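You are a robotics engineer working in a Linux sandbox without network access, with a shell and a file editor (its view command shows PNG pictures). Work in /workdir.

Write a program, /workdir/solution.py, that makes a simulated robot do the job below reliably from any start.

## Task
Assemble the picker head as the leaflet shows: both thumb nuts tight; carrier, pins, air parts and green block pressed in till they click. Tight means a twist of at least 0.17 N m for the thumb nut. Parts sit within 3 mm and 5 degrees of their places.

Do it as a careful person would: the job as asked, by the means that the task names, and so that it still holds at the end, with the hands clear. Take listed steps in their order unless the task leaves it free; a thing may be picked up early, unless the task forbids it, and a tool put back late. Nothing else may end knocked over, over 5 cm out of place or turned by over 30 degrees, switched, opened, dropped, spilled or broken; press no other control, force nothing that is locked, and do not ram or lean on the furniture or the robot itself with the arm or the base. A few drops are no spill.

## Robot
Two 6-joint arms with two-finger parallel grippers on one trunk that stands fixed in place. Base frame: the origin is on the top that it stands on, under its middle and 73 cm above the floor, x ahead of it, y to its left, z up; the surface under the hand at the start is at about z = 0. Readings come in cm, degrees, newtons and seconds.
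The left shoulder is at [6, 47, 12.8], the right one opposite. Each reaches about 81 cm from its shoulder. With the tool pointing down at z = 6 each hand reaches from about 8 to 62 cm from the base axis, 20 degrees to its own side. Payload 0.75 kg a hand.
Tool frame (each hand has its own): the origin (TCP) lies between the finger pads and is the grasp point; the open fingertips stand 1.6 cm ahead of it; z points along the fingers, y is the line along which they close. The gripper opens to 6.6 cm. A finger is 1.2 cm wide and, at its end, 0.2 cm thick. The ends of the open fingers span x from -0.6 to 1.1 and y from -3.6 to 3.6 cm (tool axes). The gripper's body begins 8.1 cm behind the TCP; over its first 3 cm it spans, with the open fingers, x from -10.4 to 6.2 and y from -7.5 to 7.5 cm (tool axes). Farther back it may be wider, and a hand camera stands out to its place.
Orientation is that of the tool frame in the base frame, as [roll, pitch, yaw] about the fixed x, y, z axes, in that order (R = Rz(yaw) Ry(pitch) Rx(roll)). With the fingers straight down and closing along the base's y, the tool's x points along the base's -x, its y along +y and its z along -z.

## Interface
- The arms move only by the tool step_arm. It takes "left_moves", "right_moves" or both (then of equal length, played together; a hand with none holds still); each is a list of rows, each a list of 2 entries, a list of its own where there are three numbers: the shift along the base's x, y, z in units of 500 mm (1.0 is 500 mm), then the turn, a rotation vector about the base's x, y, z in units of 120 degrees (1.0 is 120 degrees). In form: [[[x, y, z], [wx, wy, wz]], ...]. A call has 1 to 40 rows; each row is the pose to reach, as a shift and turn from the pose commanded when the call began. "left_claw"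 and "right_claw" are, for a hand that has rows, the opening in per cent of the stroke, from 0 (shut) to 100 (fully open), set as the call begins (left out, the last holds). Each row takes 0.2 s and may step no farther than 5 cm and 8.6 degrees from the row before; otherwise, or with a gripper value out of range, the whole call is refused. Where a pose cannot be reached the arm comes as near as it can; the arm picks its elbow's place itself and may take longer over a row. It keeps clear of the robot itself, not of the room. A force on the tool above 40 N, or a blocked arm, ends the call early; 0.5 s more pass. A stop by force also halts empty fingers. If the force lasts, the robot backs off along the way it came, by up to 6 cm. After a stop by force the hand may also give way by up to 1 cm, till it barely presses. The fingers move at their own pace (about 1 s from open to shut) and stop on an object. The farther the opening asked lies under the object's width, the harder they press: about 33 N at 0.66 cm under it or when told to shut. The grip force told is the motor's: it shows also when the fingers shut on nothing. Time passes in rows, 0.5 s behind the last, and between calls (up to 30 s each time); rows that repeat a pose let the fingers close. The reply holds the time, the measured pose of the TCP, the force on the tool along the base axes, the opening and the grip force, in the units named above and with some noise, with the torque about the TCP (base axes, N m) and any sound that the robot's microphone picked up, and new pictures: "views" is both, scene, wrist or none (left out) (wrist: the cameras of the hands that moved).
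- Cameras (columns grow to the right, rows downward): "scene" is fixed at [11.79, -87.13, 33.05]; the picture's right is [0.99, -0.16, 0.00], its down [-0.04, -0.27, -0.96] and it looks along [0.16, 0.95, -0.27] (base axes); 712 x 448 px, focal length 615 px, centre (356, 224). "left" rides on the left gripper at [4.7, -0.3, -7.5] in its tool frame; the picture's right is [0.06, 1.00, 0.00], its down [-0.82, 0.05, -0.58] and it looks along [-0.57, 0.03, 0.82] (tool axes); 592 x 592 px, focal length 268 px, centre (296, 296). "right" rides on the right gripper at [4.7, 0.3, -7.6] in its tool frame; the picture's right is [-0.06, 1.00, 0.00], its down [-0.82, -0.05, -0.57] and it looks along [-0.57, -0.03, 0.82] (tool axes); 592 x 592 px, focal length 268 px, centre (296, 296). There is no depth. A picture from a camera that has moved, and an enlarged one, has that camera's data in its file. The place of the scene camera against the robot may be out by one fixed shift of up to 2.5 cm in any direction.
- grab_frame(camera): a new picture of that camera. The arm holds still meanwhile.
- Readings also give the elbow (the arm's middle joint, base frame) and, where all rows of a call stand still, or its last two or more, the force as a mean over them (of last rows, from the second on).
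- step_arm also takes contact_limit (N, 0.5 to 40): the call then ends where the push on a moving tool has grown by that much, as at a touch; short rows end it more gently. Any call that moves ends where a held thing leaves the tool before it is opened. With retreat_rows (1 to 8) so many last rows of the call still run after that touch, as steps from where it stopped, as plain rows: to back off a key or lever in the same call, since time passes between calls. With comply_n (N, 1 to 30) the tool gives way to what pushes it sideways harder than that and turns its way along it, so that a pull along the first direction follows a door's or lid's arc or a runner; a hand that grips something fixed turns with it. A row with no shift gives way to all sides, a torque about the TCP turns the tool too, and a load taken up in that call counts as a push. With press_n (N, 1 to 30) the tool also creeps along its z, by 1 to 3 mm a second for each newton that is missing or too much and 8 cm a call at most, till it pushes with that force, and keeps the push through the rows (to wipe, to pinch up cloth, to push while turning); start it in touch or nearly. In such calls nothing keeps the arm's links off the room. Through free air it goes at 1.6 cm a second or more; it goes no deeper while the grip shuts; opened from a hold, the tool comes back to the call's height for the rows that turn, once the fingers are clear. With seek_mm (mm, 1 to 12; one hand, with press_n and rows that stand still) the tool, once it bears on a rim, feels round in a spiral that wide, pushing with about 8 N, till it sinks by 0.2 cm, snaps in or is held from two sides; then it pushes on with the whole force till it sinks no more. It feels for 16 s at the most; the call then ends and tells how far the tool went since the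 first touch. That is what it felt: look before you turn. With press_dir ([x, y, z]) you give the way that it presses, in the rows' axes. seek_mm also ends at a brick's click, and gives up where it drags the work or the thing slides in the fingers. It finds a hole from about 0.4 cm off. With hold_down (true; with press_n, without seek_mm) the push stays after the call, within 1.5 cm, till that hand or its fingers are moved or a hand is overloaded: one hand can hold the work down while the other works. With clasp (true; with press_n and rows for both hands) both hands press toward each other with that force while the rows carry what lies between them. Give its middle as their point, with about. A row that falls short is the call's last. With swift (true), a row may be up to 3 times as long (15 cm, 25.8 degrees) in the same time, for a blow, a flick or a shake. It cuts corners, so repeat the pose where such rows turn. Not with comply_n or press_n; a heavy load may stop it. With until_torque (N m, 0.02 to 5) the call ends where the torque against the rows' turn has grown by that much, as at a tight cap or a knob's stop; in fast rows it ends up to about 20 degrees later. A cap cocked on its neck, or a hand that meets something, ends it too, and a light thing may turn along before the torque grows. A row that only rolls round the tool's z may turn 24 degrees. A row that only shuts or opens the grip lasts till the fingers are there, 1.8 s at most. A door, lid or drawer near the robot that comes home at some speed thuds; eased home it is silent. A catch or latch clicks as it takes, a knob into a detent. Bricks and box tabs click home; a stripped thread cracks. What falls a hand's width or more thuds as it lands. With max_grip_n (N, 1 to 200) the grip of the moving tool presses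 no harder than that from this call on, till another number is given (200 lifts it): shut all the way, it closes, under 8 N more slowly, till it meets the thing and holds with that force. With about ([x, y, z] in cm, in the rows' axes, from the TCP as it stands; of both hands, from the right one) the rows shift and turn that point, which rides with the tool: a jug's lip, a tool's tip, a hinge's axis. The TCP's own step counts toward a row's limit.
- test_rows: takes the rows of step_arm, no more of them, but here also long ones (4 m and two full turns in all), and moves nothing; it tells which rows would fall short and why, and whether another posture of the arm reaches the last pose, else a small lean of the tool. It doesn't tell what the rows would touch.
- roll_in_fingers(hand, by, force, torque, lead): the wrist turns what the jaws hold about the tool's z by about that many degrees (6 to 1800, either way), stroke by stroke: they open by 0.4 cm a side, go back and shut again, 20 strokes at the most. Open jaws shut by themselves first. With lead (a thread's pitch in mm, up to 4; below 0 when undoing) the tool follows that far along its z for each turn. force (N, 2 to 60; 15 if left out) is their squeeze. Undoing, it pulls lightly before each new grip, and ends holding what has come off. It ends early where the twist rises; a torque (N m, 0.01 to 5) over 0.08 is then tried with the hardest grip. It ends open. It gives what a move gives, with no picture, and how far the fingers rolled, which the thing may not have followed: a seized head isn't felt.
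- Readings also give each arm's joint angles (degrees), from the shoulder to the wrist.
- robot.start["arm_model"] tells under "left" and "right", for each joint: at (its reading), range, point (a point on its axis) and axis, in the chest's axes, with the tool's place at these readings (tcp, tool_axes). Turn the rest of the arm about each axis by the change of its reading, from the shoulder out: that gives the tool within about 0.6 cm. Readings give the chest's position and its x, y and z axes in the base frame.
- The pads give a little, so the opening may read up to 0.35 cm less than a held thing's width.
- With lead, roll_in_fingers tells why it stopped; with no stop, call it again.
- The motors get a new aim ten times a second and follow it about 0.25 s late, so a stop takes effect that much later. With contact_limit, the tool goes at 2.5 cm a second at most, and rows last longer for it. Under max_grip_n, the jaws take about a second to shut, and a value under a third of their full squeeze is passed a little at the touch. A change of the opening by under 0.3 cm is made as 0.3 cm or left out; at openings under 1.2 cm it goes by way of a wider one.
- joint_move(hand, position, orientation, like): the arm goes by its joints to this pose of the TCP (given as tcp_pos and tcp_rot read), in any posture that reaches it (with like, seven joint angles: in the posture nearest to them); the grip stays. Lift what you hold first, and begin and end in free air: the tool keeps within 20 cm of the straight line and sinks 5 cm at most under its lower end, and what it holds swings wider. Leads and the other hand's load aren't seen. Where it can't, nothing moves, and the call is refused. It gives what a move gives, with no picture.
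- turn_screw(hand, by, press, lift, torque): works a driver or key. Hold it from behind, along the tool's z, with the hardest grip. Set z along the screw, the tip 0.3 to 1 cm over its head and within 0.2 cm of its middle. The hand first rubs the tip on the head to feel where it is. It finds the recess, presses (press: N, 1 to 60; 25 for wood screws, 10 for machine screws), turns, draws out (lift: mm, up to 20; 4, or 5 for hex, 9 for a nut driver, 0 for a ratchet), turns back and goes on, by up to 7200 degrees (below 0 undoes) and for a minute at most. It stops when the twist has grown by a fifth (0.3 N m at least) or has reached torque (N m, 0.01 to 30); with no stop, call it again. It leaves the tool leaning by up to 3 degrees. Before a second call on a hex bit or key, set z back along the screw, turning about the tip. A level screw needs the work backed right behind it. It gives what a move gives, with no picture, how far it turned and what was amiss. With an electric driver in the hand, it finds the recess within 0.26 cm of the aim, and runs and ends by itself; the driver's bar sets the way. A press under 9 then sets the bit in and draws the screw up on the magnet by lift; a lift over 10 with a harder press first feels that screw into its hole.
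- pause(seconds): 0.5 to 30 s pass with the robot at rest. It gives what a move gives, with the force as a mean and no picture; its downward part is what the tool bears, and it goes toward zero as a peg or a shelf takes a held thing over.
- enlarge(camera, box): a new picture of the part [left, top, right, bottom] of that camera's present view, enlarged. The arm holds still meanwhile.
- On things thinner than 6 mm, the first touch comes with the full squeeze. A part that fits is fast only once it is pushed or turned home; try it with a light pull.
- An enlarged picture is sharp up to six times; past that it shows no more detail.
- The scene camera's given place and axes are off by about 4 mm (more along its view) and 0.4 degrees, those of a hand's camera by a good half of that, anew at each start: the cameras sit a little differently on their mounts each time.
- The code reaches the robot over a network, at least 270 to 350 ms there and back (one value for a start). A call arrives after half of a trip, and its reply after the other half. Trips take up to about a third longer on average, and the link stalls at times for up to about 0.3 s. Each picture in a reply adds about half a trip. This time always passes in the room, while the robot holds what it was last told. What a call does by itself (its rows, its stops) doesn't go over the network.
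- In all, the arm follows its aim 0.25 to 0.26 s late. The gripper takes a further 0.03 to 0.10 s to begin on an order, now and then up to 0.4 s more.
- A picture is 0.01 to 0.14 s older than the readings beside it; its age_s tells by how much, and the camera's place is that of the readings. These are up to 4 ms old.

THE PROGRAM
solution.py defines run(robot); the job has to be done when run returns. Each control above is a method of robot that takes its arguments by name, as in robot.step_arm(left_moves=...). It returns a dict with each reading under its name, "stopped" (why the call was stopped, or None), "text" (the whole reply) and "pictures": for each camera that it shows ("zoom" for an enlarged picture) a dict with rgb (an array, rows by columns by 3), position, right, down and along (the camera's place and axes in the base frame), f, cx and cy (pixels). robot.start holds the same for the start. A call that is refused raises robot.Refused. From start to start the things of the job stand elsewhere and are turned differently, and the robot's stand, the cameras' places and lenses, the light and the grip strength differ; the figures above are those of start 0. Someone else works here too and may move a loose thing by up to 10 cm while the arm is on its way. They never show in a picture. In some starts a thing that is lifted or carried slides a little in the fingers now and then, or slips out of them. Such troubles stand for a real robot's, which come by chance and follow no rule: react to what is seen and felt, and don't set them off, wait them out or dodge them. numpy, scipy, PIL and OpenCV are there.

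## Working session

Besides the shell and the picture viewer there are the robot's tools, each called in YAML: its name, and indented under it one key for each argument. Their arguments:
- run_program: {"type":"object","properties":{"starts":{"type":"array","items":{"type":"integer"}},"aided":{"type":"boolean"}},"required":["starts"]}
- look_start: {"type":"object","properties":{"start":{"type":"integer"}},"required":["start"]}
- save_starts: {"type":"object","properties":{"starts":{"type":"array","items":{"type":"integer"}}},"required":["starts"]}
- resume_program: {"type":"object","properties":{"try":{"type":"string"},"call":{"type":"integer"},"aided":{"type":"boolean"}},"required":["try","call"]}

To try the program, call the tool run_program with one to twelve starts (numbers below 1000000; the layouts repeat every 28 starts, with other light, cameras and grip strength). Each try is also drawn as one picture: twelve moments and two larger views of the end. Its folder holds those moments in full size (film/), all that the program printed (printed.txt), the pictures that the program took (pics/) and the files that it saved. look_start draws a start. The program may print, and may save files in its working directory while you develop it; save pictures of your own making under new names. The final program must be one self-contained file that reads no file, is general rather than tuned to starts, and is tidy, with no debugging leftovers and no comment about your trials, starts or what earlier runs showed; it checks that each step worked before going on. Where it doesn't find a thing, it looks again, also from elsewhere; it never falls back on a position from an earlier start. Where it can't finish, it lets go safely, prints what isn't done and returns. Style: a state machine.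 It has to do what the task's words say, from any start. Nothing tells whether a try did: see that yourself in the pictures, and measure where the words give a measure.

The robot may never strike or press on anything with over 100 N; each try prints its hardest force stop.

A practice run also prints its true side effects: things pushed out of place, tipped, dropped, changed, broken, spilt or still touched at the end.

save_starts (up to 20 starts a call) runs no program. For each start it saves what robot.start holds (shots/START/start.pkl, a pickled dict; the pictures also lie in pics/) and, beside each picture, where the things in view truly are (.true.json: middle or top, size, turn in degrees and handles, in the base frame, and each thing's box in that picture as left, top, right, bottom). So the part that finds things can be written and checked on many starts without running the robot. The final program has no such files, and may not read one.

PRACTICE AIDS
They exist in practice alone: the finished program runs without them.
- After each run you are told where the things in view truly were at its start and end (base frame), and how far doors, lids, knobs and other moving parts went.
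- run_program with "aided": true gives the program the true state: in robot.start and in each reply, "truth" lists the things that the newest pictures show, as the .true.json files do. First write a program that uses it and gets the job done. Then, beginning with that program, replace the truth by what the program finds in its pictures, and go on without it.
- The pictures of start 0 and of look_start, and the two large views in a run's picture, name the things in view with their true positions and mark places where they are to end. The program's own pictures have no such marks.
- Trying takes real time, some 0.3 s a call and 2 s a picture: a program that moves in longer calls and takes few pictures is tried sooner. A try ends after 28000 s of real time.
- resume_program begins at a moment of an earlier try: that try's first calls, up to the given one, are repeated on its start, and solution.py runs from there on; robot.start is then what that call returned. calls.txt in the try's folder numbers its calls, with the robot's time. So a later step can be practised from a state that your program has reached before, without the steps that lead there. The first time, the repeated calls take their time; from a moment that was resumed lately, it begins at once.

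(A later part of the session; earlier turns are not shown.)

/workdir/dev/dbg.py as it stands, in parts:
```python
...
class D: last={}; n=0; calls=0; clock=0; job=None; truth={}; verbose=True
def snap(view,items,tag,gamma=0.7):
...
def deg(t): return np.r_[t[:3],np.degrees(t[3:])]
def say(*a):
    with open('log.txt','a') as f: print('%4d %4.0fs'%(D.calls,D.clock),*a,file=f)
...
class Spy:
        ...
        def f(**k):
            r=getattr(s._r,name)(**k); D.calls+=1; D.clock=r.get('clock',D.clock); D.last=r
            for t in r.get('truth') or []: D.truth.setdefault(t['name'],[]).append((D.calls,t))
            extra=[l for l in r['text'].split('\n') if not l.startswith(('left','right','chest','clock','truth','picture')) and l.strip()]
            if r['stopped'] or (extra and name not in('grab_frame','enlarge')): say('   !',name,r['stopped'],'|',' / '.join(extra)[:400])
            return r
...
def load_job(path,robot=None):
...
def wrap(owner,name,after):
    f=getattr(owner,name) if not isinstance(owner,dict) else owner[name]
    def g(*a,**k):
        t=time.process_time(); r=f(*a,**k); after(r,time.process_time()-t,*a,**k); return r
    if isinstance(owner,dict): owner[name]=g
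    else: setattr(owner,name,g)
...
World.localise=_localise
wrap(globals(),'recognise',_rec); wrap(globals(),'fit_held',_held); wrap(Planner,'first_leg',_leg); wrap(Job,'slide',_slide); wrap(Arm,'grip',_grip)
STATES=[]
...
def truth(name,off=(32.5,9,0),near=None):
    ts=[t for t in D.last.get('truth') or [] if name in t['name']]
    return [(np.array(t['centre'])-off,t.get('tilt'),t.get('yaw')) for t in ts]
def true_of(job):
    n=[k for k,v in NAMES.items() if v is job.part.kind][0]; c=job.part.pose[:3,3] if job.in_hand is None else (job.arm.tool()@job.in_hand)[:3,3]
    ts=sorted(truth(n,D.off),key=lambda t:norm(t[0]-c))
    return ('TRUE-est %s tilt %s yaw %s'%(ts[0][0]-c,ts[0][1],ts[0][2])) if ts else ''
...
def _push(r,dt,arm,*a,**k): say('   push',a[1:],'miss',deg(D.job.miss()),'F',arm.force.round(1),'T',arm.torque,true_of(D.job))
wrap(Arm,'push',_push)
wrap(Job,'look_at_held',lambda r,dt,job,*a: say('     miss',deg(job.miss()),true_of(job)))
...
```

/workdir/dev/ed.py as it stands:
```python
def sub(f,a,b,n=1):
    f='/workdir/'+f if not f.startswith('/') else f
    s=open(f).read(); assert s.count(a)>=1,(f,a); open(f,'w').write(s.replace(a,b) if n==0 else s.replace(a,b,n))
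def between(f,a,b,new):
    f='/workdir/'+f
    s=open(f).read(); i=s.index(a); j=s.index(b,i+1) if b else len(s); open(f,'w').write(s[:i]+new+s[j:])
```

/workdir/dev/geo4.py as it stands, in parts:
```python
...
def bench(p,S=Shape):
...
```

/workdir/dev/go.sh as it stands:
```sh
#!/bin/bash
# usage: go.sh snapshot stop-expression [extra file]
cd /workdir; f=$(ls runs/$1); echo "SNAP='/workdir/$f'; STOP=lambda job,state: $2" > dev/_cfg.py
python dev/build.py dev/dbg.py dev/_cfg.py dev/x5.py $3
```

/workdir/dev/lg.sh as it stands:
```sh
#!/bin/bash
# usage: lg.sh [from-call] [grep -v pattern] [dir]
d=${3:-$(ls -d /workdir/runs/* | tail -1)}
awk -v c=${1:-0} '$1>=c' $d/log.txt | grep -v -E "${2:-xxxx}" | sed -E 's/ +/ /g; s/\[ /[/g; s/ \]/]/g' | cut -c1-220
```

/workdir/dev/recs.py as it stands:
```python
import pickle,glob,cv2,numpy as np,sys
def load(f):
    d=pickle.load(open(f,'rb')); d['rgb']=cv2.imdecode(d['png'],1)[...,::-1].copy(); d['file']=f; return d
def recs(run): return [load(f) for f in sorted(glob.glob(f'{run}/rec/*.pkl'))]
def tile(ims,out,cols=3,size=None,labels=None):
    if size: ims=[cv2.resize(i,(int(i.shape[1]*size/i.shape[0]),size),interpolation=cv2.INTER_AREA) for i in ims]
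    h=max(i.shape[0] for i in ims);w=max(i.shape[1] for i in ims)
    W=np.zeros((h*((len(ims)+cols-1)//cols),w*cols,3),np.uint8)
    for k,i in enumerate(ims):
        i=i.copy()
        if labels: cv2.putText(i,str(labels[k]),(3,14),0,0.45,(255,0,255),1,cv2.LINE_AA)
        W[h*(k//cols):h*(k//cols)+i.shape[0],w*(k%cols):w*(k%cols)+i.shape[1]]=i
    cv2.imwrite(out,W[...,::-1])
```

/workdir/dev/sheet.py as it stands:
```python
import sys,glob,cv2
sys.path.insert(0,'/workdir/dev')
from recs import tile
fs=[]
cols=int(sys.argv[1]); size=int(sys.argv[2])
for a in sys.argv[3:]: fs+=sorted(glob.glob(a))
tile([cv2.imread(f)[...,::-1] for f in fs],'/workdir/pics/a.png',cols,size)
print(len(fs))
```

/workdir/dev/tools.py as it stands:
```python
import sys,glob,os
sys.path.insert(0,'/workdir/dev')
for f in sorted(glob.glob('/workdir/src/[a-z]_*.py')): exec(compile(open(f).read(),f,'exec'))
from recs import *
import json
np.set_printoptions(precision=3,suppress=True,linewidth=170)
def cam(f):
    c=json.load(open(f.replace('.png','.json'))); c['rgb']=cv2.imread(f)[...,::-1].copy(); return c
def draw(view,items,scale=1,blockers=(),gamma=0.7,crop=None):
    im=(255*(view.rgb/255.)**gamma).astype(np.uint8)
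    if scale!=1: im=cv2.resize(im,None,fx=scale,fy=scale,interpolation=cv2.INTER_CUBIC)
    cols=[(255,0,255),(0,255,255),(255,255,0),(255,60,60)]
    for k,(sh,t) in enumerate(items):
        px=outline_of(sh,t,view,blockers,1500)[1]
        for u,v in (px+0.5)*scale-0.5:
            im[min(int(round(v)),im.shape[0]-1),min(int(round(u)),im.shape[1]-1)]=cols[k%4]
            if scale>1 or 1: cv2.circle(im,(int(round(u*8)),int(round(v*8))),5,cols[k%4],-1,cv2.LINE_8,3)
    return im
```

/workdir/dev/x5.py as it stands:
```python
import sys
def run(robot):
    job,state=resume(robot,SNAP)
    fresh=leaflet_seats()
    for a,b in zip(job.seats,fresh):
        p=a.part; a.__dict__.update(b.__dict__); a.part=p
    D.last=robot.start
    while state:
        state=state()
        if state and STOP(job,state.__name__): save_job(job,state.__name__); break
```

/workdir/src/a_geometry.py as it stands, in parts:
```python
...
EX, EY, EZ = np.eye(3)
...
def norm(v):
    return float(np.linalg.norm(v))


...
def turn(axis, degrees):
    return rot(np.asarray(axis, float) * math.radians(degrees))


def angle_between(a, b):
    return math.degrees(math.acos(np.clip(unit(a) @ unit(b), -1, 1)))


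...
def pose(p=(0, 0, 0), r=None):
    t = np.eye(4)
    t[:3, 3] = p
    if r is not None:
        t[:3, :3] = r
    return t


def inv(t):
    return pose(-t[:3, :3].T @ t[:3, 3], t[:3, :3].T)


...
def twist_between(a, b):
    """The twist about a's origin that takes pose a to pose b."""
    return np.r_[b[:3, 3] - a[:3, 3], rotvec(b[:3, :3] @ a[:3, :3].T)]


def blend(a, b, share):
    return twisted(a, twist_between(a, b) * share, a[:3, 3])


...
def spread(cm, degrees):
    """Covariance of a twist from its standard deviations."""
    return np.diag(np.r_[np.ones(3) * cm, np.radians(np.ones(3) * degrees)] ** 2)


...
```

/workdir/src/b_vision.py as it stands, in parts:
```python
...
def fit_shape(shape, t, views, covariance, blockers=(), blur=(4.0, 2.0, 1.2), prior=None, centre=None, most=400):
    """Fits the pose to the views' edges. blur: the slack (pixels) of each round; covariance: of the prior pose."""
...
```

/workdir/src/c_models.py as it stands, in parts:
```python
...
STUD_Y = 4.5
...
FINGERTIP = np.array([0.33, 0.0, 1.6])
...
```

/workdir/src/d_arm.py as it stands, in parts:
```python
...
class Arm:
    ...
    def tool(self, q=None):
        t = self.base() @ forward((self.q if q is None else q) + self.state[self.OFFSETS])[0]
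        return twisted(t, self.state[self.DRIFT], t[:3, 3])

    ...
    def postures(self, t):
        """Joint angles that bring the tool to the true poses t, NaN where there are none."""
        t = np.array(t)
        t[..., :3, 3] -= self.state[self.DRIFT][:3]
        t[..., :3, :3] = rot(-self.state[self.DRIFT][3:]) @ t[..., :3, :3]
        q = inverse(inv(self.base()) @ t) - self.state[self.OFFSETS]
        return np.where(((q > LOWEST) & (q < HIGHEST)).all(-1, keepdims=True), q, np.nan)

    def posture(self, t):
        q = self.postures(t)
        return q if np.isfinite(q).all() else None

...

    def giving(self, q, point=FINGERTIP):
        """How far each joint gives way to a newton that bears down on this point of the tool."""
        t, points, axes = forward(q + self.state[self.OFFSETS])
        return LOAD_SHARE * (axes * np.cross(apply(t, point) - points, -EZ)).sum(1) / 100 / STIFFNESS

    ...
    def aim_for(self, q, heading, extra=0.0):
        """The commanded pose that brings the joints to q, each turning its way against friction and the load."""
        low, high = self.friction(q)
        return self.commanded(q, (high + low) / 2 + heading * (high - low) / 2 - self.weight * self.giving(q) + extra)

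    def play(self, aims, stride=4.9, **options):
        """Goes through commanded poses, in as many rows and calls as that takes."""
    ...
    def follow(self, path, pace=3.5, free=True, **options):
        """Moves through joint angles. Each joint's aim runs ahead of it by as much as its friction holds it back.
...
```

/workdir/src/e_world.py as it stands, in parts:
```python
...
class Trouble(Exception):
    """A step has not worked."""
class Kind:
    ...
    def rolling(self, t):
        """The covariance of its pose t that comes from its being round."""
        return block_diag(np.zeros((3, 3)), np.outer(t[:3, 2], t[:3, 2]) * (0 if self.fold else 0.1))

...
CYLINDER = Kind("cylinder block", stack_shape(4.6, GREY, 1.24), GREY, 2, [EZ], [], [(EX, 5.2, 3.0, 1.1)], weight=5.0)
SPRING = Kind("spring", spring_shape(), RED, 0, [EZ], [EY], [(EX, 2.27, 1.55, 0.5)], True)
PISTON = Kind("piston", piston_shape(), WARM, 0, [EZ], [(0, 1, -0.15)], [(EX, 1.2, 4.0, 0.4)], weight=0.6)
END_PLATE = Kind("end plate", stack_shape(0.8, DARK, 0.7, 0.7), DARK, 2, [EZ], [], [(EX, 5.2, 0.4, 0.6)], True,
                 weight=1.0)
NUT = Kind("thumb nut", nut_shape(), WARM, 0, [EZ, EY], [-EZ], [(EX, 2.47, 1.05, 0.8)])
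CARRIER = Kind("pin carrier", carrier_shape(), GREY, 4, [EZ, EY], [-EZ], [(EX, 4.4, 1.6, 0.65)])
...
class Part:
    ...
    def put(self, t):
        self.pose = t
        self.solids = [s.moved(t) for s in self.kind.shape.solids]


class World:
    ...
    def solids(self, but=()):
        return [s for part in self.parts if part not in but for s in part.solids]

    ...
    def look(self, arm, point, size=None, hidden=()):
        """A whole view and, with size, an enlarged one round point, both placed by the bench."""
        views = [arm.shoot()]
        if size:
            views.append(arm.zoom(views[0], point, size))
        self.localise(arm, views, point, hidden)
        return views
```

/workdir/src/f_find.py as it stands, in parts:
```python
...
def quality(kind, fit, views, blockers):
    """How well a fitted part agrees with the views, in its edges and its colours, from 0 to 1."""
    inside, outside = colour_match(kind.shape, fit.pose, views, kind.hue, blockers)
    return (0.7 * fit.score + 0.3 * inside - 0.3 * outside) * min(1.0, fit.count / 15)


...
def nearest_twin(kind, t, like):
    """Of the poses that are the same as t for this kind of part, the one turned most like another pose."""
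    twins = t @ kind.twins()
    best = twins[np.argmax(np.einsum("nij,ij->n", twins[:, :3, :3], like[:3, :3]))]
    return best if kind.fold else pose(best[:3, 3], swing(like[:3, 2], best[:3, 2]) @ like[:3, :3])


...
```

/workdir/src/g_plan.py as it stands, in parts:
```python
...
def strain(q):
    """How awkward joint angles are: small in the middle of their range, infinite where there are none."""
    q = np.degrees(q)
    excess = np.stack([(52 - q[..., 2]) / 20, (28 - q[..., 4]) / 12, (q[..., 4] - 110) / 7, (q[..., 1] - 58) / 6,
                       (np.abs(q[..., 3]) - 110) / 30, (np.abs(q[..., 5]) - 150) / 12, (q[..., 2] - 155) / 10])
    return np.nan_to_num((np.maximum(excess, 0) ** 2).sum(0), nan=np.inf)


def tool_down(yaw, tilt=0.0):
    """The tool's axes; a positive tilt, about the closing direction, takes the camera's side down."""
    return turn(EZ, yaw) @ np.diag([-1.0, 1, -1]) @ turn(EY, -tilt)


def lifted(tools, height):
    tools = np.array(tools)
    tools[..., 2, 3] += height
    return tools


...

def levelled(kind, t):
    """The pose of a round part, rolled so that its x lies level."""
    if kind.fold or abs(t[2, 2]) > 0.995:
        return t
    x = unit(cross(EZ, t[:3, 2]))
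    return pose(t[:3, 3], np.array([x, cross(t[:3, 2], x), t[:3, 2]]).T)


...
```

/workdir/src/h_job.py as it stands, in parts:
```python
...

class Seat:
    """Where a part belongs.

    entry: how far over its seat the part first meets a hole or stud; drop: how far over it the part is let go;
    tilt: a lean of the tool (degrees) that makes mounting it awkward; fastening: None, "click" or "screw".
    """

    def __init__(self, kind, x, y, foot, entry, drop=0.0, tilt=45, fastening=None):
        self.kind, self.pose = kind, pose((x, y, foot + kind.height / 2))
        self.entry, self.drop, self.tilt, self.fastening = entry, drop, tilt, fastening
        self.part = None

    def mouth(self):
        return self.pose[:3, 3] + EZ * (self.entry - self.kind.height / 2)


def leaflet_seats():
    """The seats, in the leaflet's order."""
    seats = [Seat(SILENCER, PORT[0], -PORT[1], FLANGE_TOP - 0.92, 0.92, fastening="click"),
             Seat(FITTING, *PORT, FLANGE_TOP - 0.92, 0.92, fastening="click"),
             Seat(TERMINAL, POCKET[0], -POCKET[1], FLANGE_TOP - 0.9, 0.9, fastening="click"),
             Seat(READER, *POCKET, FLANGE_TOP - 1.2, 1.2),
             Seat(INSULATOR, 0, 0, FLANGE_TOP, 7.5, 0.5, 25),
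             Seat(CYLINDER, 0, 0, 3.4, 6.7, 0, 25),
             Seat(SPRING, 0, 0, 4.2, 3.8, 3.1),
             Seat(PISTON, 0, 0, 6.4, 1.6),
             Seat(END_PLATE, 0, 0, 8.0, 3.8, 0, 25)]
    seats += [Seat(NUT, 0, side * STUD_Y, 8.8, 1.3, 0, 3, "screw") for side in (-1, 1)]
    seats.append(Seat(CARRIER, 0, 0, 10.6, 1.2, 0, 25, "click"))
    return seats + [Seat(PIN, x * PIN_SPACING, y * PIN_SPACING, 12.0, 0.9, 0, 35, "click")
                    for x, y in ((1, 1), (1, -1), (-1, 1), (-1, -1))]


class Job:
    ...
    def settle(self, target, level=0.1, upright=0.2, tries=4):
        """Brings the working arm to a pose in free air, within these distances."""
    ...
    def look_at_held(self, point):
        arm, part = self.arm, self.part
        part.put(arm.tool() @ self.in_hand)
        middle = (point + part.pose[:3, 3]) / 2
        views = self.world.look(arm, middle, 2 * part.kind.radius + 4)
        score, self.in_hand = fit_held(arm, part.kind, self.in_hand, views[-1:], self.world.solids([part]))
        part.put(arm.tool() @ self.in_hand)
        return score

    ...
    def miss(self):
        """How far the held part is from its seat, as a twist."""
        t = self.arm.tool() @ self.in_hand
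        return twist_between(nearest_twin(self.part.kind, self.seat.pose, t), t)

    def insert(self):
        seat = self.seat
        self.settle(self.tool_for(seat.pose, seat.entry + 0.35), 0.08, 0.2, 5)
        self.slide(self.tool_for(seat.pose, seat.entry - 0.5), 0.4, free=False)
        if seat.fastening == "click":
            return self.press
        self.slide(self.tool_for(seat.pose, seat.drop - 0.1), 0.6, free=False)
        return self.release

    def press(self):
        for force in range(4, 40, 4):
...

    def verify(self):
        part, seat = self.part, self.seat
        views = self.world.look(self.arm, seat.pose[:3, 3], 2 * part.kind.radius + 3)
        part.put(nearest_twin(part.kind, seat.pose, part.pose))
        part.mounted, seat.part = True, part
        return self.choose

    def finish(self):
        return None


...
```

resume_program:
  try: "031_start1"
  call: 435
  aided: true

```text
start 1: the program ran to its end; ended at 987 s after 18 calls; force stops 0; side effects: none; picture: runs/033_start1/film.png
truly, at the start (base frame, cm): insulating plate middle [37.8, 30.5, 2.0], turned -90.0 degrees; cylinder block middle [21.0, 30.5, 3.1], turned -90.0 degrees; return spring middle [7.3, 3.4, 1.1], turned 7.0 degrees; brass piston middle [18.1, 7.3, 3.5], turned 90.0 degrees; end plate middle [29.4, 30.5, 2.0], turned -90.0 degrees; code reader middle [47.2, -19.6, 1.2], turned 3.0 degrees; thumb nut middle [13.1, 20.8, 0.8], turned 100.0 degrees; thumb nut middle [16.5, -13.6, 1.6], turned -24.0 degrees; pin carrier middle [25.4, -13.8, 2.0], turned -65.0 degrees; gripper pin middle [38.5, -8.0, 3.6], turned -90.0 degrees; gripper pin middle [38.5, -11.0, 3.6], turned -90.0 degrees; gripper pin middle [38.5,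 -14.0, 3.6], turned -90.0 degrees; gripper pin middle [38.5, -17.0, 3.6], turned -90.0 degrees; air fitting middle [22.1, -20.9, 1.5], turned 137.0 degrees; air silencer middle [18.4, -21.6, 1.5], turned -160.0 degrees; terminal block middle [14.3, -2.6, 1.1], turned 180.0 degrees
truly, at the end (base frame, cm): insulating plate middle [32.5, 9.0, 3.0], turned -90.0 degrees; cylinder block middle [32.5, 9.0, 5.7], turned -90.0 degrees; brass piston middle [32.4, 9.1, 9.1], turned -19.0 degrees; end plate middle [32.5, 9.0, 8.4], turned -90.0 degrees; code reader middle [35.1, 17.1, 4.0], turned 90.0 degrees; thumb nut middle [32.5, 4.5, 9.6], turned 119.0 degrees; thumb nut middle [16.5, -13.6, 1.6], turned -24.0 degrees; pin carrier middle [25.4, -13.8, 2.0], turned -65.0 degrees; gripper pin middle [38.5, -8.0, 3.6], turned -90.0 degrees; gripper pin middle [38.5, -11.0, 3.6], turned -90.0 degrees; gripper pin middle [38.5, -14.0, 3.6], turned -90.0 degrees; gripper pin middle [38.5, -17.0, 3.6], turned -90.0 degrees; air fitting middle [28.9, 16.8, 3.5], turned 123.0 degrees; air silencer middle [28.9, 1.2, 3.5], turned 65.0 degrees; terminal block middle [35.1, 0.8, 3.3], turned -90.0 degrees; head flange middle [32.5, 9.0, 5.5], turned -90.0 degrees
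```

```bash
cd /workdir && dev/lg.sh 0 'localise|grip [0-9.]* ->' | sed 's/TRUE.*//; s/array//' | cut -c1-200
```

```text
 345 961s tw 0 q6 9.8 F [-1. 2. 0.] T [0.01 -0.24 0.42] 2.32 [(([0. , -4.5, 9.6]), 0, 131.0)]
 346 963s tw 1 q6 13.9 F [-11. 18. -4.] T [-0.28 -0.16 0.39] 2.35 [(([0. , -4.5, 9.6]), 0, 131.0)]
 347 964s tw 2 q6 17.9 F [-7. 11. -1.] T [-0.21 -0.08 0.38] 2.38 [(([0. , -4.5, 9.6]), 0, 130.0)]
 348 966s tw 3 q6 22.5 F [-11. 18. -3.] T [-0.23 -0.09 0.26] 2.35 [(([0. , -4.5, 9.6]), 0, 130.0)]
 349 967s tw 4 q6 26.2 F [-13. 21. -4.] T [-0.23 -0.17 0.41] 2.35 [(([0. , -4.5, 9.6]), 0, 130.0)]
 350 969s tw 5 q6 30.3 F [-11. 19. -1.] T [-0.2 -0.08 0.3] 2.3 [(([0. , -4.5, 9.6]), 0, 129.0)]
 351 970s tw 6 q6 34.1 F [-9. 17. -0.] T [-0.27 -0.2 0.36] 2.3 [(([0. , -4.5, 9.6]), 0, 129.0)]
 352 972s tw 7 q6 38.1 F [-14. 25. -2.] T [-0.28 -0.19 0.35] 2.3 [(([0. , -4.5, 9.6]), 0, 129.0)]
 353 973s tw 8 q6 41.9 F [-13. 23. -3.] T [-0.29 -0.2 0.42] 2.24 [(([0. , -4.5, 9.6]), 0, 128.0)]
 354 975s tw 9 q6 45.2 F [-15. 26. -3.] T [-0.34 -0.38 0.53] 2.24 [(([0. , -4.5, 9.6]), 0, 125.0)]
 355 976s tw 10 q6 48.9 F [-13. 23. -4.] T [-0.29 -0.12 0.61] 2.24 [(([0. , -4.5, 9.6]), 0, 122.0)]
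 356 978s tw 11 q6 54.4 F [-13. 23. -3.] T [-0.22 -0.39 0.3] 2.21 [(([0. , -4.5, 9.6]), 0, 120.0)]
 357 979s tw 12 q6 58.9 F [-8. 17. -1.] T [-0.14 0.04 0.07] 2.13 [(([0. , -4.5, 9.6]), 0, 119.0)]
 358 981s tw 13 q6 62.3 F [-6. 16. -1.] T [0.05 0.22 0.18] 2.11 [(([0. , -4.5, 9.6]), 0, 119.0)]
 359 982s tw 14 q6 66.1 F [-8. 18. -2.] T [-0.21 -0.24 0.3] 2.05 [(([0. , -4.5, 9.6]), 0, 119.0)]
 360 984s tw 15 q6 69.6 F [-5. 15. -1.] T [-0.16 -0.11 0.32] 2.02 [(([0. , -4.5, 9.6]), 0, 119.0)]
 361 986s ! step_arm stopped in row 3 (left hand): the held thing left the tool; the commanded pose is now the measured one | stopped in row 3 (left hand): the held thing left the tool; the commanded 
 361 986s tw 16 q6 75.3 F [-7. 23. -3.] T [0.26 0.14 0.04] 0.0 [(([0. , -4.5, 9.6]), 0, 119.0)]
 362 987s tw 17 q6 78.9 F [0. -0. -0.] T [-0.02 0.06 0.01] 0.0 [(([0. , -4.5, 9.6]), 0, 119.0)]
```

```bash
cd /workdir && cat > t.py <<'E'
import sys; sys.path.insert(0,'dev')
from ed import *
sub('src/h_job.py','''Seat(NUT, 0, side * STUD_Y, 8.8, 1.3, 0, 3, "screw")''','''Seat(NUT, 0, side * STUD_Y, 8.8, 1.3, 0.6, 12, "screw")''')
sub('src/h_job.py','''        return self.release

    def press(self):''','''        return self.screw if seat.fastening == "screw" else self.release

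    def screw(self):
        """Runs the nut down stroke by stroke, till its twist rises."""
        arm, seat = self.arm, self.seat
        self.in_hand = None
        arm.grip(NUT_OPENING)
        stroke, height = screw_stroke(arm, seat.pose), seat.drop
        for _ in range(int(9 * 360 / (6 * len(stroke)))):
            self.regrip_nut(lifted(stroke, height))
            sunk = height - PITCH * np.arange(len(stroke)) * 6 / 360
            reply = arm.follow(arm.postures(lifted(stroke, sunk))[1:], free=False, until_torque=0.12)
            height = max(sunk[-1], 0.1)
            if (reply["stopped"] or arm.twist() > 0.17) and self.tighten(lifted(stroke, 0.1)):
                return self.release
        raise Trouble("it does not get tight")

    def regrip_nut(self, stroke):
        """Opens, turns back to the start of the stroke and shuts on the nut."""
        arm = self.arm
        arm.grip(NUT_OPENING)
        path = arm.postures(stroke)
        arm.follow(path[np.abs(path - arm.q).max(1).argmin()::-1])
        self.settle(stroke[0], 0.13, 0.25, 3)
        arm.grip(0)

    def tighten(self, stroke):
        """Turns the nut on in small steps. Tells whether its twist has come well over what is asked."""
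        arm, twists = self.arm, [0, 0]
        self.regrip_nut(stroke)
        for step in range(1, 15):
            q = arm.posture(blend(stroke[0], stroke[10], step / 15))
            arm.play([arm.aim_for(q, np.r_[np.zeros(5), 1])] * 2)
            twists.append(arm.twist())
            if np.mean(twists[-2:]) > 0.3 or (step > 3 and twists[-1] < 0.12) or arm.opening < 2.1:
                break
        return np.mean(sorted(twists)[-2:]) > 0.25

    def press(self):''')
sub('src/h_job.py','''        part.put(arm.tool() @ self.in_hand)
        part.views, self''','''        part.put(self.seat.pose if self.in_hand is None else arm.tool() @ self.in_hand)
        part.views, self''')
sub('src/d_arm.py','''    def giving(''','''    def twist(self):
        """The torque that works against a clockwise turn of the tool."""
        return -self.torque @ self.reading[:3, 2]

    def giving(''')
sub('src/g_plan.py','''def levelled(''','''def screw_stroke(arm, seat):
    """The tool's poses, 6 degrees apart, along the longest clockwise stroke that the arm can give a nut at its seat."""
    best = (-np.inf, None)
    _, _, height, reach = NUT.holds[0]
    for tilt in (0, -5, 5, -9, 9, -13, 13):
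        axes = tool_down(0, tilt)
        grip = pose(EZ * (height - NUT.height / 2) + axes @ EZ * (reach - FINGERTIP[2]), axes)
        tools = np.array([seat @ pose(r=turn(EZ, -yaw)) @ grip for yaw in range(0, 540, 6)])
        q = arm.postures(lifted(tools, 0.7))
        good = (strain(q[1:]) < 2) & (np.abs(np.diff(q, axis=0)).max(1) < 0.2)
        for first in range(60):
            count = int(np.cumprod(good[first:first + 27]).sum())
            merit = count - 0.3 * abs(tilt) - np.nan_to_num(abs(q[first + count // 2, 5]))
            if count >= 10 and merit > best[0]:
                best = merit, tools[first:first + count + 1]
    if best[1] is None:
        raise Trouble("the arm cannot turn it")
    return best[1]


def levelled(''')
sub('src/g_plan.py','''    tools[..., 2, 3] += height
''','''    tools[..., 2, 3] += height
''')
sub('src/h_job.py','''class Seat:''','''PITCH, NUT_OPENING = 0.1, 3.4


class Seat:''')
sub('src/h_job.py','Seat(END_PLATE, 0, 0, 8.0, 3.8, 0, 25)','Seat(END_PLATE, 0, 0, 8.0, 3.8, 0.4, 25)')
sub('dev/dbg.py',"wrap(Arm,'push',_push)","wrap(Arm,'push',_push); wrap(Arm,'twist',lambda r,dt,arm: say('   twist %.2f'%r,'q6 %.0f'%np.degrees(arm.q[5]),arm.tool()[:3,3],'F',arm.force.round(),arm.opening,true_of(D.job)))")
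E
python t.py; cat > t.py <<'E'
import sys; sys.path.insert(0,'dev')
from tools import *
exec(open('dev/dbg.py').read().split('def wrap')[0])
job,_=load_job('/workdir/runs/027_start1/st/0344_screw.pkl')
for X,Y in ((32.5,9),(42.5,4),(42.5,-6),(42.5,9),(37.5,-1)):
  for s in (-1,1):
    o=[]
    for arm in job.world.arms:
        arm.stand=pose((-X,-Y,0)); arm.state[12:]=0
        try:
            st=screw_stroke(arm,pose((0,4.5*s,9.6))); q=np.degrees(arm.postures(st)); o.append('%s n%d tilt %.0f q3 %.0f..%.0f q6 %.0f..%.0f'%(arm.hand,len(st),angle_between(st[0][:3,2],-EZ),q[:,2].min(),q[:,2].max(),q[0,5],q[-1,5]))
        except Trouble: o.append('-')
    print(X,Y,s,o)
E
python t.py
```

```text
32.5 9 -1 ['left n28 tilt 0 q3 69..69 q6 -77..85', 'right n27 tilt 9 q3 25..49 q6 -83..77']
32.5 9 1 ['left n28 tilt 0 q3 92..92 q6 -76..86', '-']
42.5 4 -1 ['left n20 tilt 13 q3 25..46 q6 -62..58', 'right n23 tilt 13 q3 26..50 q6 -71..67']
42.5 4 1 ['left n28 tilt 0 q3 56..56 q6 -77..85', '-']
42.5 -6 -1 ['-', 'right n28 tilt 0 q3 63..63 q6 -75..87']
42.5 -6 1 ['left n16 tilt 13 q3 25..40 q6 -50..45', 'right n25 tilt 9 q3 25..46 q6 -77..71']
42.5 9 -1 ['left n28 tilt 0 q3 39..39 q6 -80..82', '-']
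42.5 9 1 ['left n28 tilt 0 q3 71..71 q6 -79..83', '-']
37.5 -1 -1 ['left n12 tilt 13 q3 27..36 q6 -38..32', 'right n28 tilt 0 q3 61..61 q6 -79..83']
37.5 -1 1 ['left n28 tilt 0 q3 53..53 q6 -79..83', 'right n21 tilt 13 q3 27..48 q6 -65..61']
```

```bash
cd /workdir && cat > t.py <<'E'
import sys; sys.path.insert(0,'dev')
from ed import *
between('src/h_job.py','class Seat:','def leaflet_seats','''class Seat:
    """Where a part belongs: its foot's place on the bench, or on the part in another seat, its host.

    entry: how far over its seat the part first meets a hole or stud; drop: how far over it the part is let go;
    tilt: a lean of the tool (degrees) that makes mounting it awkward; fastening: None, "click" or "screw".
    """

    def __init__(self, kind, x, y, foot, entry, drop=0.0, tilt=45, fastening=None, host=None):
        self.kind, self.place, self.host = kind, pose((x, y, foot + kind.height / 2)), host
        self.entry, self.drop, self.tilt, self.fastening = entry, drop, tilt, fastening
        self.part = None

    @property
    def pose(self):
        if self.host is None:
            return self.place
        return nearest_twin(self.host.kind, self.host.part.pose, self.host.pose) @ inv(self.host.pose) @ self.place

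    def mouth(self):
        return self.pose[:3, 3] + EZ * (self.entry - self.kind.height / 2)

    def miss(self, t):
        """How far a part at pose t is from this seat, as a twist."""
        return twist_between(nearest_twin(self.kind, self.pose, t), t)


''')
sub('src/h_job.py','0.9, 0, 35, "click")','0.9, 0, 35, "click", seats[-1])')
between('src/h_job.py','''        t = self.arm.tool() @ self.in_hand
        return twist''','    def insert','''        return self.seat.miss(self.arm.tool() @ self.in_hand)

''')
sub('src/h_job.py','''        part.put(arm.tool() @ self.in_hand)
        return score
''','''        part.put(arm.tool() @ self.in_hand)
        if self.leg.final and self.seat.host:
            self.refit_host(views)
        return score

    def refit_host(self, views):
        """Corrects the place and the heading of the part that bears the seat."""
        host = self.seat.host.part
        fit = fit_shape(host.kind.shape, host.pose, views[-1:], spread((0.08, 0.08, 0.02), (0.3, 0.3, 2)),
                        self.world.solids([host]), (6, 4, 2.5, 1.5))
        if fit.score > 0.4:
            host.put(fit.pose)
''')
between('src/h_job.py','    def verify(self):','    def finish','''    def verify(self):
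        part, seat = self.part, self.seat
        views = self.world.look(self.arm, seat.pose[:3, 3], 2 * part.kind.radius + 3)
        score, t = fit_seated(self.world, part, seat, views[-1:])
        part.put(t if part.kind is CARRIER else nearest_twin(part.kind, seat.pose, part.pose))
        part.mounted, seat.part = True, part
        return self.choose

''')
open('src/f_find.py','a').write('''

def fit_seated(world, part, seat, views):
    """The quality and the pose of a part that should be in its seat, but may stand proud of it or lean."""
    kind, home = part.kind, seat.pose
    sunk_in = [p for p in world.parts if p.kind is CYLINDER and kind in (SPRING, PISTON)]
    blockers = world.bench.solids + world.solids([part] + sunk_in)
    per_cm = max(v.f / norm(v.pose[:3, 3] - home[:3, 3]) for v in views)
    blur = np.maximum(np.array([0.15, 0.1, 0.06, 0.04]) * per_cm, 1.3)
    fits = []
    for height in np.arange(0, seat.entry + 0.3, max(0.35, seat.entry / 8)):
        for roll in kind.rolls:
            t = lifted(home, height) @ pose(r=turn(EZ, roll))
            foot = t[:3, 3] - EZ * kind.height / 2
            fit = fit_shape(kind.shape, t, views, spread((0.06, 0.06, 0.3), 4) + kind.rolling(t), blockers, blur,
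                            centre=foot, most=250)
            fits.append((quality(kind, fit, views, blockers) - 0.03 * (height > 0), fit.pose))
    return max(fits, key=lambda f: f[0])
''')
sub('dev/dbg.py',"wrap(globals(),'recognise',_rec);","""def _seated(r,dt,world,part,seat,views):
    say('  seated %.2f miss'%r[0],deg(seat.miss(r[1])),'cpu %.1f'%dt); snap(views[-1],[(part.kind.shape,r[1])],'seated %.2f'%r[0])
wrap(globals(),'fit_seated',_seated); wrap(Job,'refit_host',lambda r,dt,job,v:(say('    host',deg(job.seat.host.miss(job.seat.host.part.pose)),truth('pin carrier',D.off))))
wrap(globals(),'recognise',_rec);""")
sub('dev/x5.py',"p=a.part; a.__dict__.update(b.__dict__); a.part=p","p=a.part; a.__dict__.pop('pose',0); a.__dict__.update(b.__dict__); a.part=p; a.host=b.host and job.seats[fresh.index(b.host)]")
E
python t.py; dev/go.sh 026_start1/st/0313_choose.pkl "state=='choose' and job.seat.kind is CARRIER"
```

```text
2031 lines
```

resume_program:
  try: "026_start1"
  call: 313
  aided: true

```text
start 1: the program ran to its end; ended at 1407 s after 248 calls; force stops 0; side effects: none; picture: runs/034_start1/film.png
truly, at the start (base frame, cm): insulating plate middle [37.8, 30.5, 2.0], turned -90.0 degrees; cylinder block middle [21.0, 30.5, 3.1], turned -90.0 degrees; return spring middle [7.3, 3.4, 1.1], turned 7.0 degrees; brass piston middle [18.1, 7.3, 3.5], turned 90.0 degrees; end plate middle [29.4, 30.5, 2.0], turned -90.0 degrees; code reader middle [47.2, -19.6, 1.2], turned 3.0 degrees; thumb nut middle [13.1, 20.8, 0.8], turned 100.0 degrees; thumb nut middle [16.5, -13.6, 1.6], turned -24.0 degrees; pin carrier middle [25.4, -13.8, 2.0], turned -65.0 degrees; gripper pin middle [38.5, -8.0, 3.6], turned -90.0 degrees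; gripper pin middle [38.5, -11.0, 3.6], turned -90.0 degrees; gripper pin middle [38.5, -14.0, 3.6], turned -90.0 degrees; gripper pin middle [38.5, -17.0, 3.6], turned -90.0 degrees; air fitting middle [22.1, -20.9, 1.5], turned 137.0 degrees; air silencer middle [18.4, -21.6, 1.5], turned -160.0 degrees; terminal block middle [14.3, -2.6, 1.1], turned 180.0 degrees
truly, at the end (base frame, cm): insulating plate middle [32.5, 9.0, 3.0], turned -90.0 degrees; cylinder block middle [32.5, 9.0, 5.7], turned -90.0 degrees; brass piston middle [32.5, 9.1, 9.1], turned -18.0 degrees; end plate middle [32.5, 9.0, 8.4], turned -90.0 degrees; code reader middle [35.1, 17.1, 4.0], turned 90.0 degrees; thumb nut middle [32.5, 4.5, 9.6], turned 137.0 degrees; thumb nut middle [32.5, 13.5, 9.6], turned 139.0 degrees; pin carrier middle [32.5, 9.1, 12.1], turned 0.0 degrees; gripper pin middle [38.5, -8.0, 3.6], turned -90.0 degrees; gripper pin middle [38.5, -11.0, 3.6], turned -90.0 degrees; gripper pin middle [38.5, -14.0, 3.6], turned -90.0 degrees; gripper pin middle [38.5, -17.0, 3.6], turned -90.0 degrees; air fitting middle [28.9, 16.8, 3.5], turned 123.0 degrees; air silencer middle [28.9, 1.2, 3.5], turned 65.0 degrees; terminal block middle [35.1, 0.8, 3.3], turned -90.0 degrees; head flange middle [32.5, 9.0, 5.5], turned -90.0 degrees
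```

```bash
cd /workdir && dev/lg.sh 0 'localise|grip [0-9.]* ->|slide|PLAN' | sed 's/array//' | cut -c1-170; cat runs/034_start1/printed.txt; python dev/sheet.py 5 380 'runs/034_start1/dbg/*'
```

```text
 313 0s CHOOSE end plate
 313 0s leg thumb nut left cost 0.2 legs 1 pick [-19.4 11.8 1.85] z[0. 0. -1.] x[0.91 0.42 0.] open 4.0 place [0. -4.5 11.25] z[0. 0. -1.] x[0. 1. 0.] costs [0.19 0.] cpu
 313 0s APPROACH thumb nut
 316 627s recognise thumb nut 0.85 [-19.45 11.82 0.8] z[0. -0.01 1.] x[-0.18 0.98 0.01] cpu 0.5
 316 627s leg thumb nut left cost 0.0 legs 1 pick [-19.45 11.8 1.85] z[-0. 0.01 -1.] x[0.9 0.43 0.] open 4.0 place [0. -4.5 11.25] z[0. 0. -1.] x[0. 1. 0.] costs [0. 0.] 
 316 627s GRASP thumb nut
 322 641s CARRY thumb nut
 325 645s held 0.75 change [-0.01 0. 0.18 -0.28 1.91 0.89] cpu 0.3
 325 645s miss [-0.05 0.05 4.45 1.46 -0.41 -0.] TRUE-est [-0.05 0.05 0.05] tilt 1 yaw 165.0
 325 645s ALIGN thumb nut
 329 651s held 0.69 change [-0.03 0. 0.04 0.04 -0.54 0.27] cpu 0.3
 329 651s miss [-0.09 0.04 1.78 -0.25 0.24 0.] TRUE-est [-0.01 0.06 0.12] tilt 1 yaw 165.0
 329 651s INSERT thumb nut
 332 658s SCREW thumb nut
 340 683s twist 0.03 q6 86 [0. -4.48 11.5] F [-4. 6. -0.] 2.38 TRUE-est [0.09 -0.04 -1.18] tilt 0 yaw 3.0
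 346 707s twist 0.04 q6 86 [0.07 -4.44 11.19] F [-10. 13. -2.] 2.32 TRUE-est [0.09 -0.04 -1.28] tilt 0 yaw -160.0
 351 729s twist 0.05 q6 85 [0.01 -4.52 11.19] F [-7. 9. -1.] 2.38 TRUE-est [0.09 -0.04 -1.28] tilt 0 yaw 39.0
 358 752s twist 0.08 q6 86 [0.05 -4.48 11.16] F [3. -3. 3.] 2.35 TRUE-est [0.09 -0.04 -1.38] tilt 0 yaw -124.0
 362 769s twist 0.04 q6 86 [-0.06 -4.55 11.31] F [-6. 9. -9.] 2.38 TRUE-est [0.09 -0.04 -1.38] tilt 0 yaw 73.0
 367 790s twist 0.09 q6 86 [0.12 -4.4 10.99] F [0. 0. 0.] 2.35 TRUE-est [0.09 -0.04 -1.48] tilt 0 yaw -90.0
 371 808s twist 0.02 q6 85 [-0.03 -4.51 11.12] F [-4. 5. -0.] 2.35 TRUE-est [0.09 -0.04 -1.48] tilt 0 yaw 108.0
 376 829s twist 0.10 q6 86 [0.05 -4.48 11.01] F [-0. -0. -0.] 2.4 TRUE-est [0.09 -0.04 -1.58] tilt 0 yaw -53.0
 382 852s twist 0.06 q6 86 [-0.01 -4.49 11.06] F [-1. 2. 1.] 2.32 TRUE-est [0.09 -0.04 -1.58] tilt 0 yaw 143.0
 387 874s twist 0.04 q6 86 [-0.01 -4.5 10.75] F [6. -9. 2.] 2.38 TRUE-est [0.09 -0.04 -1.68] tilt 0 yaw -19.0
 392 894s twist 0.07 q6 85 [-0.04 -4.54 10.86] F [-4. 6. -2.] 2.35 TRUE-est [0.09 -0.04 -1.68] tilt 0 yaw 177.0
 397 914s twist -0.00 q6 86 [0.08 -4.48 10.87] F [2. -3. -0.] 2.32 TRUE-est [0.09 -0.04 -1.68] tilt 0 yaw 17.0
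 404 939s twist 0.08 q6 86 [-0.12 -4.57 10.74] F [-0. -2. 0.] 2.4 TRUE-est [0.09 -0.04 -1.78] tilt 0 yaw -145.0
 408 953s ! step_arm stopped in row 14 (left hand): the torque grew by the amount asked; the commanded pose is now the measured one | stopped in row 14 (left hand): the t
 415 967s twist 0.24 q6 -73 [0.08 -4.48 10.69] F [-8. 10. -4.] 2.38 TRUE-est [0.09 -0.04 -1.78] tilt 0 yaw 138.0
 416 968s twist 0.18 q6 -69 [0.09 -4.48 10.69] F [-2. 4. -1.] 2.38 TRUE-est [0.09 -0.04 -1.78] tilt 0 yaw 138.0
 417 970s twist 0.14 q6 -65 [0.07 -4.49 10.7] F [1. -2. -0.] 2.35 TRUE-est [0.09 -0.04 -1.78] tilt 0 yaw 138.0
 418 971s twist 0.25 q6 -61 [0.04 -4.5 10.7] F [1. -1. 1.] 2.32 TRUE-est [0.09 -0.04 -1.78] tilt 0 yaw 138.0
 419 972s twist 0.37 q6 -58 [-0.01 -4.5 10.71] F [3. -6. 0.] 2.32 TRUE-est [0.09 -0.04 -1.78] tilt 0 yaw 137.0
 419 972s RELEASE thumb nut
 422 978s VERIFY thumb nut
 424 978s seated 0.84 miss [0.03 0. -0.09 0.18 1.06 -0.] cpu 0.2
 424 978s verify TRUE-est [0. 0. -0.] tilt 0 yaw 136.0
 424 978s CHOOSE thumb nut
 424 978s leg thumb nut left cost 2.2 legs 1 pick [-15.92 -22.41 2.62] z[-0.11 -0.24 -0.97] x[-0.4 -0.88 0.26] open 4.0 place [0. 4.29 11.22] z[0. 0.26 -0.97] x[0. 0.97 0
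 424 978s APPROACH thumb nut
 427 984s recognise thumb nut 0.74 [-15.92 -22.53 1.53] z[-0.07 -0.07 1.] x[1. 0.01 0.07] cpu 0.5
 427 984s leg thumb nut left cost 2.2 legs 1 pick [-16. -22.4 2.56] z[0.07 -0.19 -0.98] x[0.01 0.98 -0.19] open 4.0 place [0. 4.29 11.22] z[0. 0.26 -0.97] x[0. -0.97 -0.2
 427 984s APPROACH thumb nut
 430 993s recognise thumb nut 0.69 [-15.98 -22.62 1.7] z[-0. -0.03 1.] x[1. -0. 0.] cpu 0.8
 430 993s leg thumb nut left cost 1.9 legs 1 pick [-15.98 -22.44 2.73] z[0. -0.23 -0.97] x[0. 0.97 -0.23] open 4.0 place [0. 4.29 11.22] z[0. 0.26 -0.97] x[0. -0.97 -0.26
 430 993s GRASP thumb nut
 437 1009s CARRY thumb nut
 440 1017s held 0.84 change [-0.06 0.01 0.1 0.34 -1.21 2.65] cpu 0.2
 440 1017s miss [0.04 0.2 3.93 0.88 -0.01 -0.] TRUE-est [-0.04 -0. 0.07] tilt 1 yaw 156.0
 440 1017s ALIGN thumb nut
 443 1021s held 0.88 change [-0.01 -0. 0.01 0.33 -0.18 1.44] cpu 0.3
 443 1021s miss [0.08 -0.12 1.85 0.28 0.22 0.] TRUE-est [0.02 -0.08 0.05] tilt 1 yaw 156.0
 443 1021s INSERT thumb nut
 447 1030s SCREW thumb nut
 452 1048s twist 0.09 q6 86 [-0. 4.49 11.41] F [6. -7. 2.] 2.32 TRUE-est [-0.08 0.12 -1.35] tilt 0 yaw -4.0
 457 1068s twist 0.05 q6 87 [0.03 4.54 11.36] F [0. -1. 0.] 2.4 TRUE-est [-0.08 0.12 -1.35] tilt 0 yaw -166.0
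 461 1086s twist 0.02 q6 86 [-0.05 4.45 11.27] F [-3. 4. 0.] 2.35 TRUE-est [-0.08 0.12 -1.35] tilt 0 yaw 30.0
 465 1104s twist 0.08 q6 86 [0.01 4.5 11.24] F [5. -4. 5.] 2.38 TRUE-est [-0.08 0.12 -1.45] tilt 0 yaw -130.0
 469 1123s twist 0.11 q6 86 [-0.01 4.49 11.28] F [-1. 0. 2.] 2.38 TRUE-est [-0.08 0.12 -1.45] tilt 0 yaw 67.0
 474 1144s twist 0.08 q6 86 [-0.1 4.4 11.09] F [-0. -1. 0.] 2.32 TRUE-est [-0.08 0.12 -1.55] tilt 0 yaw -94.0
 479 1165s twist 0.03 q6 86 [0.03 4.51 10.91] F [1. -3. -4.] 2.38 TRUE-est [-0.08 0.12 -1.55] tilt 0 yaw 105.0
 483 1184s twist 0.02 q6 86 [0.05 4.54 11.01] F [-1. 3. -4.] 2.32 TRUE-est [-0.08 0.12 -1.65] tilt 0 yaw -60.0
 487 1202s twist 0.06 q6 86 [-0. 4.48 11.07] F [-2. 2. 0.] 2.38 TRUE-est [-0.08 0.12 -1.65] tilt 0 yaw 139.0
 491 1222s twist 0.06 q6 86 [0.09 4.57 11.] F [-8. 11. -9.] 2.35 TRUE-est [-0.08 0.12 -1.75] tilt 0 yaw -23.0
 496 1246s twist 0.12 q6 86 [-0.01 4.49 10.82] F [-2. 3. -1.] 2.32 TRUE-est [-0.08 0.12 -1.75] tilt 0 yaw 175.0
 500 1266s twist 0.07 q6 86 [-0.07 4.41 10.87] F [-0. 0. -0.] 2.4 TRUE-est [-0.08 0.12 -1.75] tilt 0 yaw 14.0
 504 1286s twist 0.11 q6 86 [-0.07 4.41 10.9] F [-6. 7. -3.] 2.32 TRUE-est [-0.08 0.12 -1.85] tilt 0 yaw -150.0
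 510 1307s ! step_arm stopped in row 14 (left hand): the torque grew by the amount asked; the commanded pose is now the measured one | stopped in row 14 (left hand): the 
 516 1319s twist 0.27 q6 -73 [0.04 4.5 10.85] F [5. -6. 4.] 2.38 TRUE-est [-0.08 0.12 -1.85] tilt 0 yaw 144.0
 517 1320s twist 0.21 q6 -68 [0.07 4.5 10.86] F [5. -5. 3.] 2.38 TRUE-est [-0.08 0.12 -1.85] tilt 0 yaw 144.0
 518 1322s twist 0.12 q6 -64 [0.11 4.51 10.85] F [7. -8. 4.] 2.35 TRUE-est [-0.08 0.12 -1.85] tilt 0 yaw 144.0
 519 1323s twist 0.20 q6 -61 [0.07 4.49 10.85] F [5. -6. 4.] 2.32 TRUE-est [-0.08 0.12 -1.85] tilt 0 yaw 144.0
 520 1324s twist 0.31 q6 -57 [0.04 4.49 10.85] F [-1. -0. 1.] 2.32 TRUE-est [-0.08 0.12 -1.85] tilt 0 yaw 142.0
 521 1325s twist 0.43 q6 -53 [0.02 4.48 10.85] F [4. -3. 2.] 2.32 TRUE-est [-0.08 0.12 -1.85] tilt 0 yaw 139.0
 521 1325s RELEASE thumb nut
 524 1331s VERIFY thumb nut
 526 1331s seated 0.86 miss [0.04 -0. -0.11 -0.04 0.95 0.] cpu 0.2
 526 1331s verify TRUE-est [0. 0. -0.] tilt 0 yaw 139.0
 526 1331s CHOOSE thumb nut
 526 1331s leg pin carrier right cost 1.4 legs 1 pick [-6.49 -22.52 3.2] z[-0.35 -0.16 -0.92] x[-0.84 -0.39 0.38] open 5.9 place [0. -0.67 12.95] z[0. 0.38 -0.92] x[0. 0.
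 526 1331s APPROACH pin carrier
 530 1341s recognise pin carrier 0.85 [-7.13 -22.84 1.83] z[0.04 0.02 1.] x[0.43 -0.9 0.01] cpu 0.7
 530 1341s leg pin carrier right cost 1.4 legs 1 pick [-7.69 -23.1 3.06] z[0.31 0.14 -0.94] x[0.85 0.4 0.34] open 5.9 place [0. -0.67 12.95] z[0. 0.38 -0.92] x[0. 0.92 0.
 530 1341s APPROACH pin carrier
 533 1350s recognise pin carrier 0.81 [-7.15 -22.88 1.88] z[0.05 0.05 1.] x[0.43 -0.9 0.03] cpu 1.7
 533 1350s leg pin carrier right cost 1.2 legs 1 pick [-7.69 -23.1 3.13] z[0.3 0.11 -0.95] x[0.85 0.42 0.32] open 5.9 place [0. -0.67 12.95] z[0. 0.38 -0.92] x[0. 0.92 0.
 533 1350s GRASP pin carrier
 539 1365s CARRY pin carrier
 543 1377s held 0.79 change [0.05 -0. 0.03 1.08 4.25 0.9] cpu 0.3
 543 1377s miss [-0.03 0.03 4.13 4.4 0.95 -0.42] TRUE-est [-0.07 -0.03 0.12] tilt 4 yaw 0.0
 543 1377s ALIGN pin carrier
 546 1381s held 0.78 change [0. 0. -0.02 0.31 -0.4 -0.19] cpu 0.3
 546 1381s miss [0.11 -0.03 1.51 -0.52 0.56 -0.03] TRUE-est [-0.01 0.03 0.04] tilt 1 yaw 0.0
 546 1381s INSERT pin carrier
 549 1388s PRESS pin carrier
 550 1390s push (4,) miss [-0.05 -0.11 0.72 0.09 0.13 -0.27] F [12.7 22.4 6.2] T [-0.12 0.1 0.03] TRUE-est [-0.05 0.01 0.23] tilt 0 yaw 0.0
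 551 1392s push (8,) miss [-0.16 -0.24 0.71 0.18 0.03 -0.07] F [7.4 15. 6.3] T [0.37 -0.27 -0.07] TRUE-est [-0.04 0.04 0.24] tilt 0 yaw 0.0
 552 1393s push (12,) miss [-0.16 -0.31 0.68 0.38 -0.06 -0.07] F [11.9 22.4 11.9] T [-0.04 0.12 -0.02] TRUE-est [-0.04 0.01 0.27] tilt 0 yaw 0.0
 553 1395s push (16,) miss [-0.17 -0.34 0.66 0.47 -0.25 0.18] F [7.8 14.8 12.5] T [0.25 -0.03 0.03] TRUE-est [-0.03 0.04 0.29] tilt 1 yaw 1.0
 554 1397s push (20,) miss [-0.23 -0.4 0.51 0.67 -0.34 0.2] F [3.2 7.9 10.9] T [0.66 -0.44 -0.17] TRUE-est [0.03 -0. 0.24] tilt 1 yaw 1.0
 555 1398s ! step_arm None | heard: snap
 555 1398s push (24,) miss [-0.24 -0.4 0.11 0.66 -0.44 0.3] F [9.1 18. 18.1] T [0.05 0.04 0.03] TRUE-est [0.04 0. 0.24] tilt 1 yaw 1.0
 556 1400s RELEASE pin carrier
 559 1406s VERIFY pin carrier
 561 1406s seated 0.83 miss [0.05 0.09 0.12 -4.85 0.78 -0.17] cpu 0.2
 561 1406s verify TRUE-est [-0.05 0.01 0.23] tilt 3 yaw 0.0
14
```

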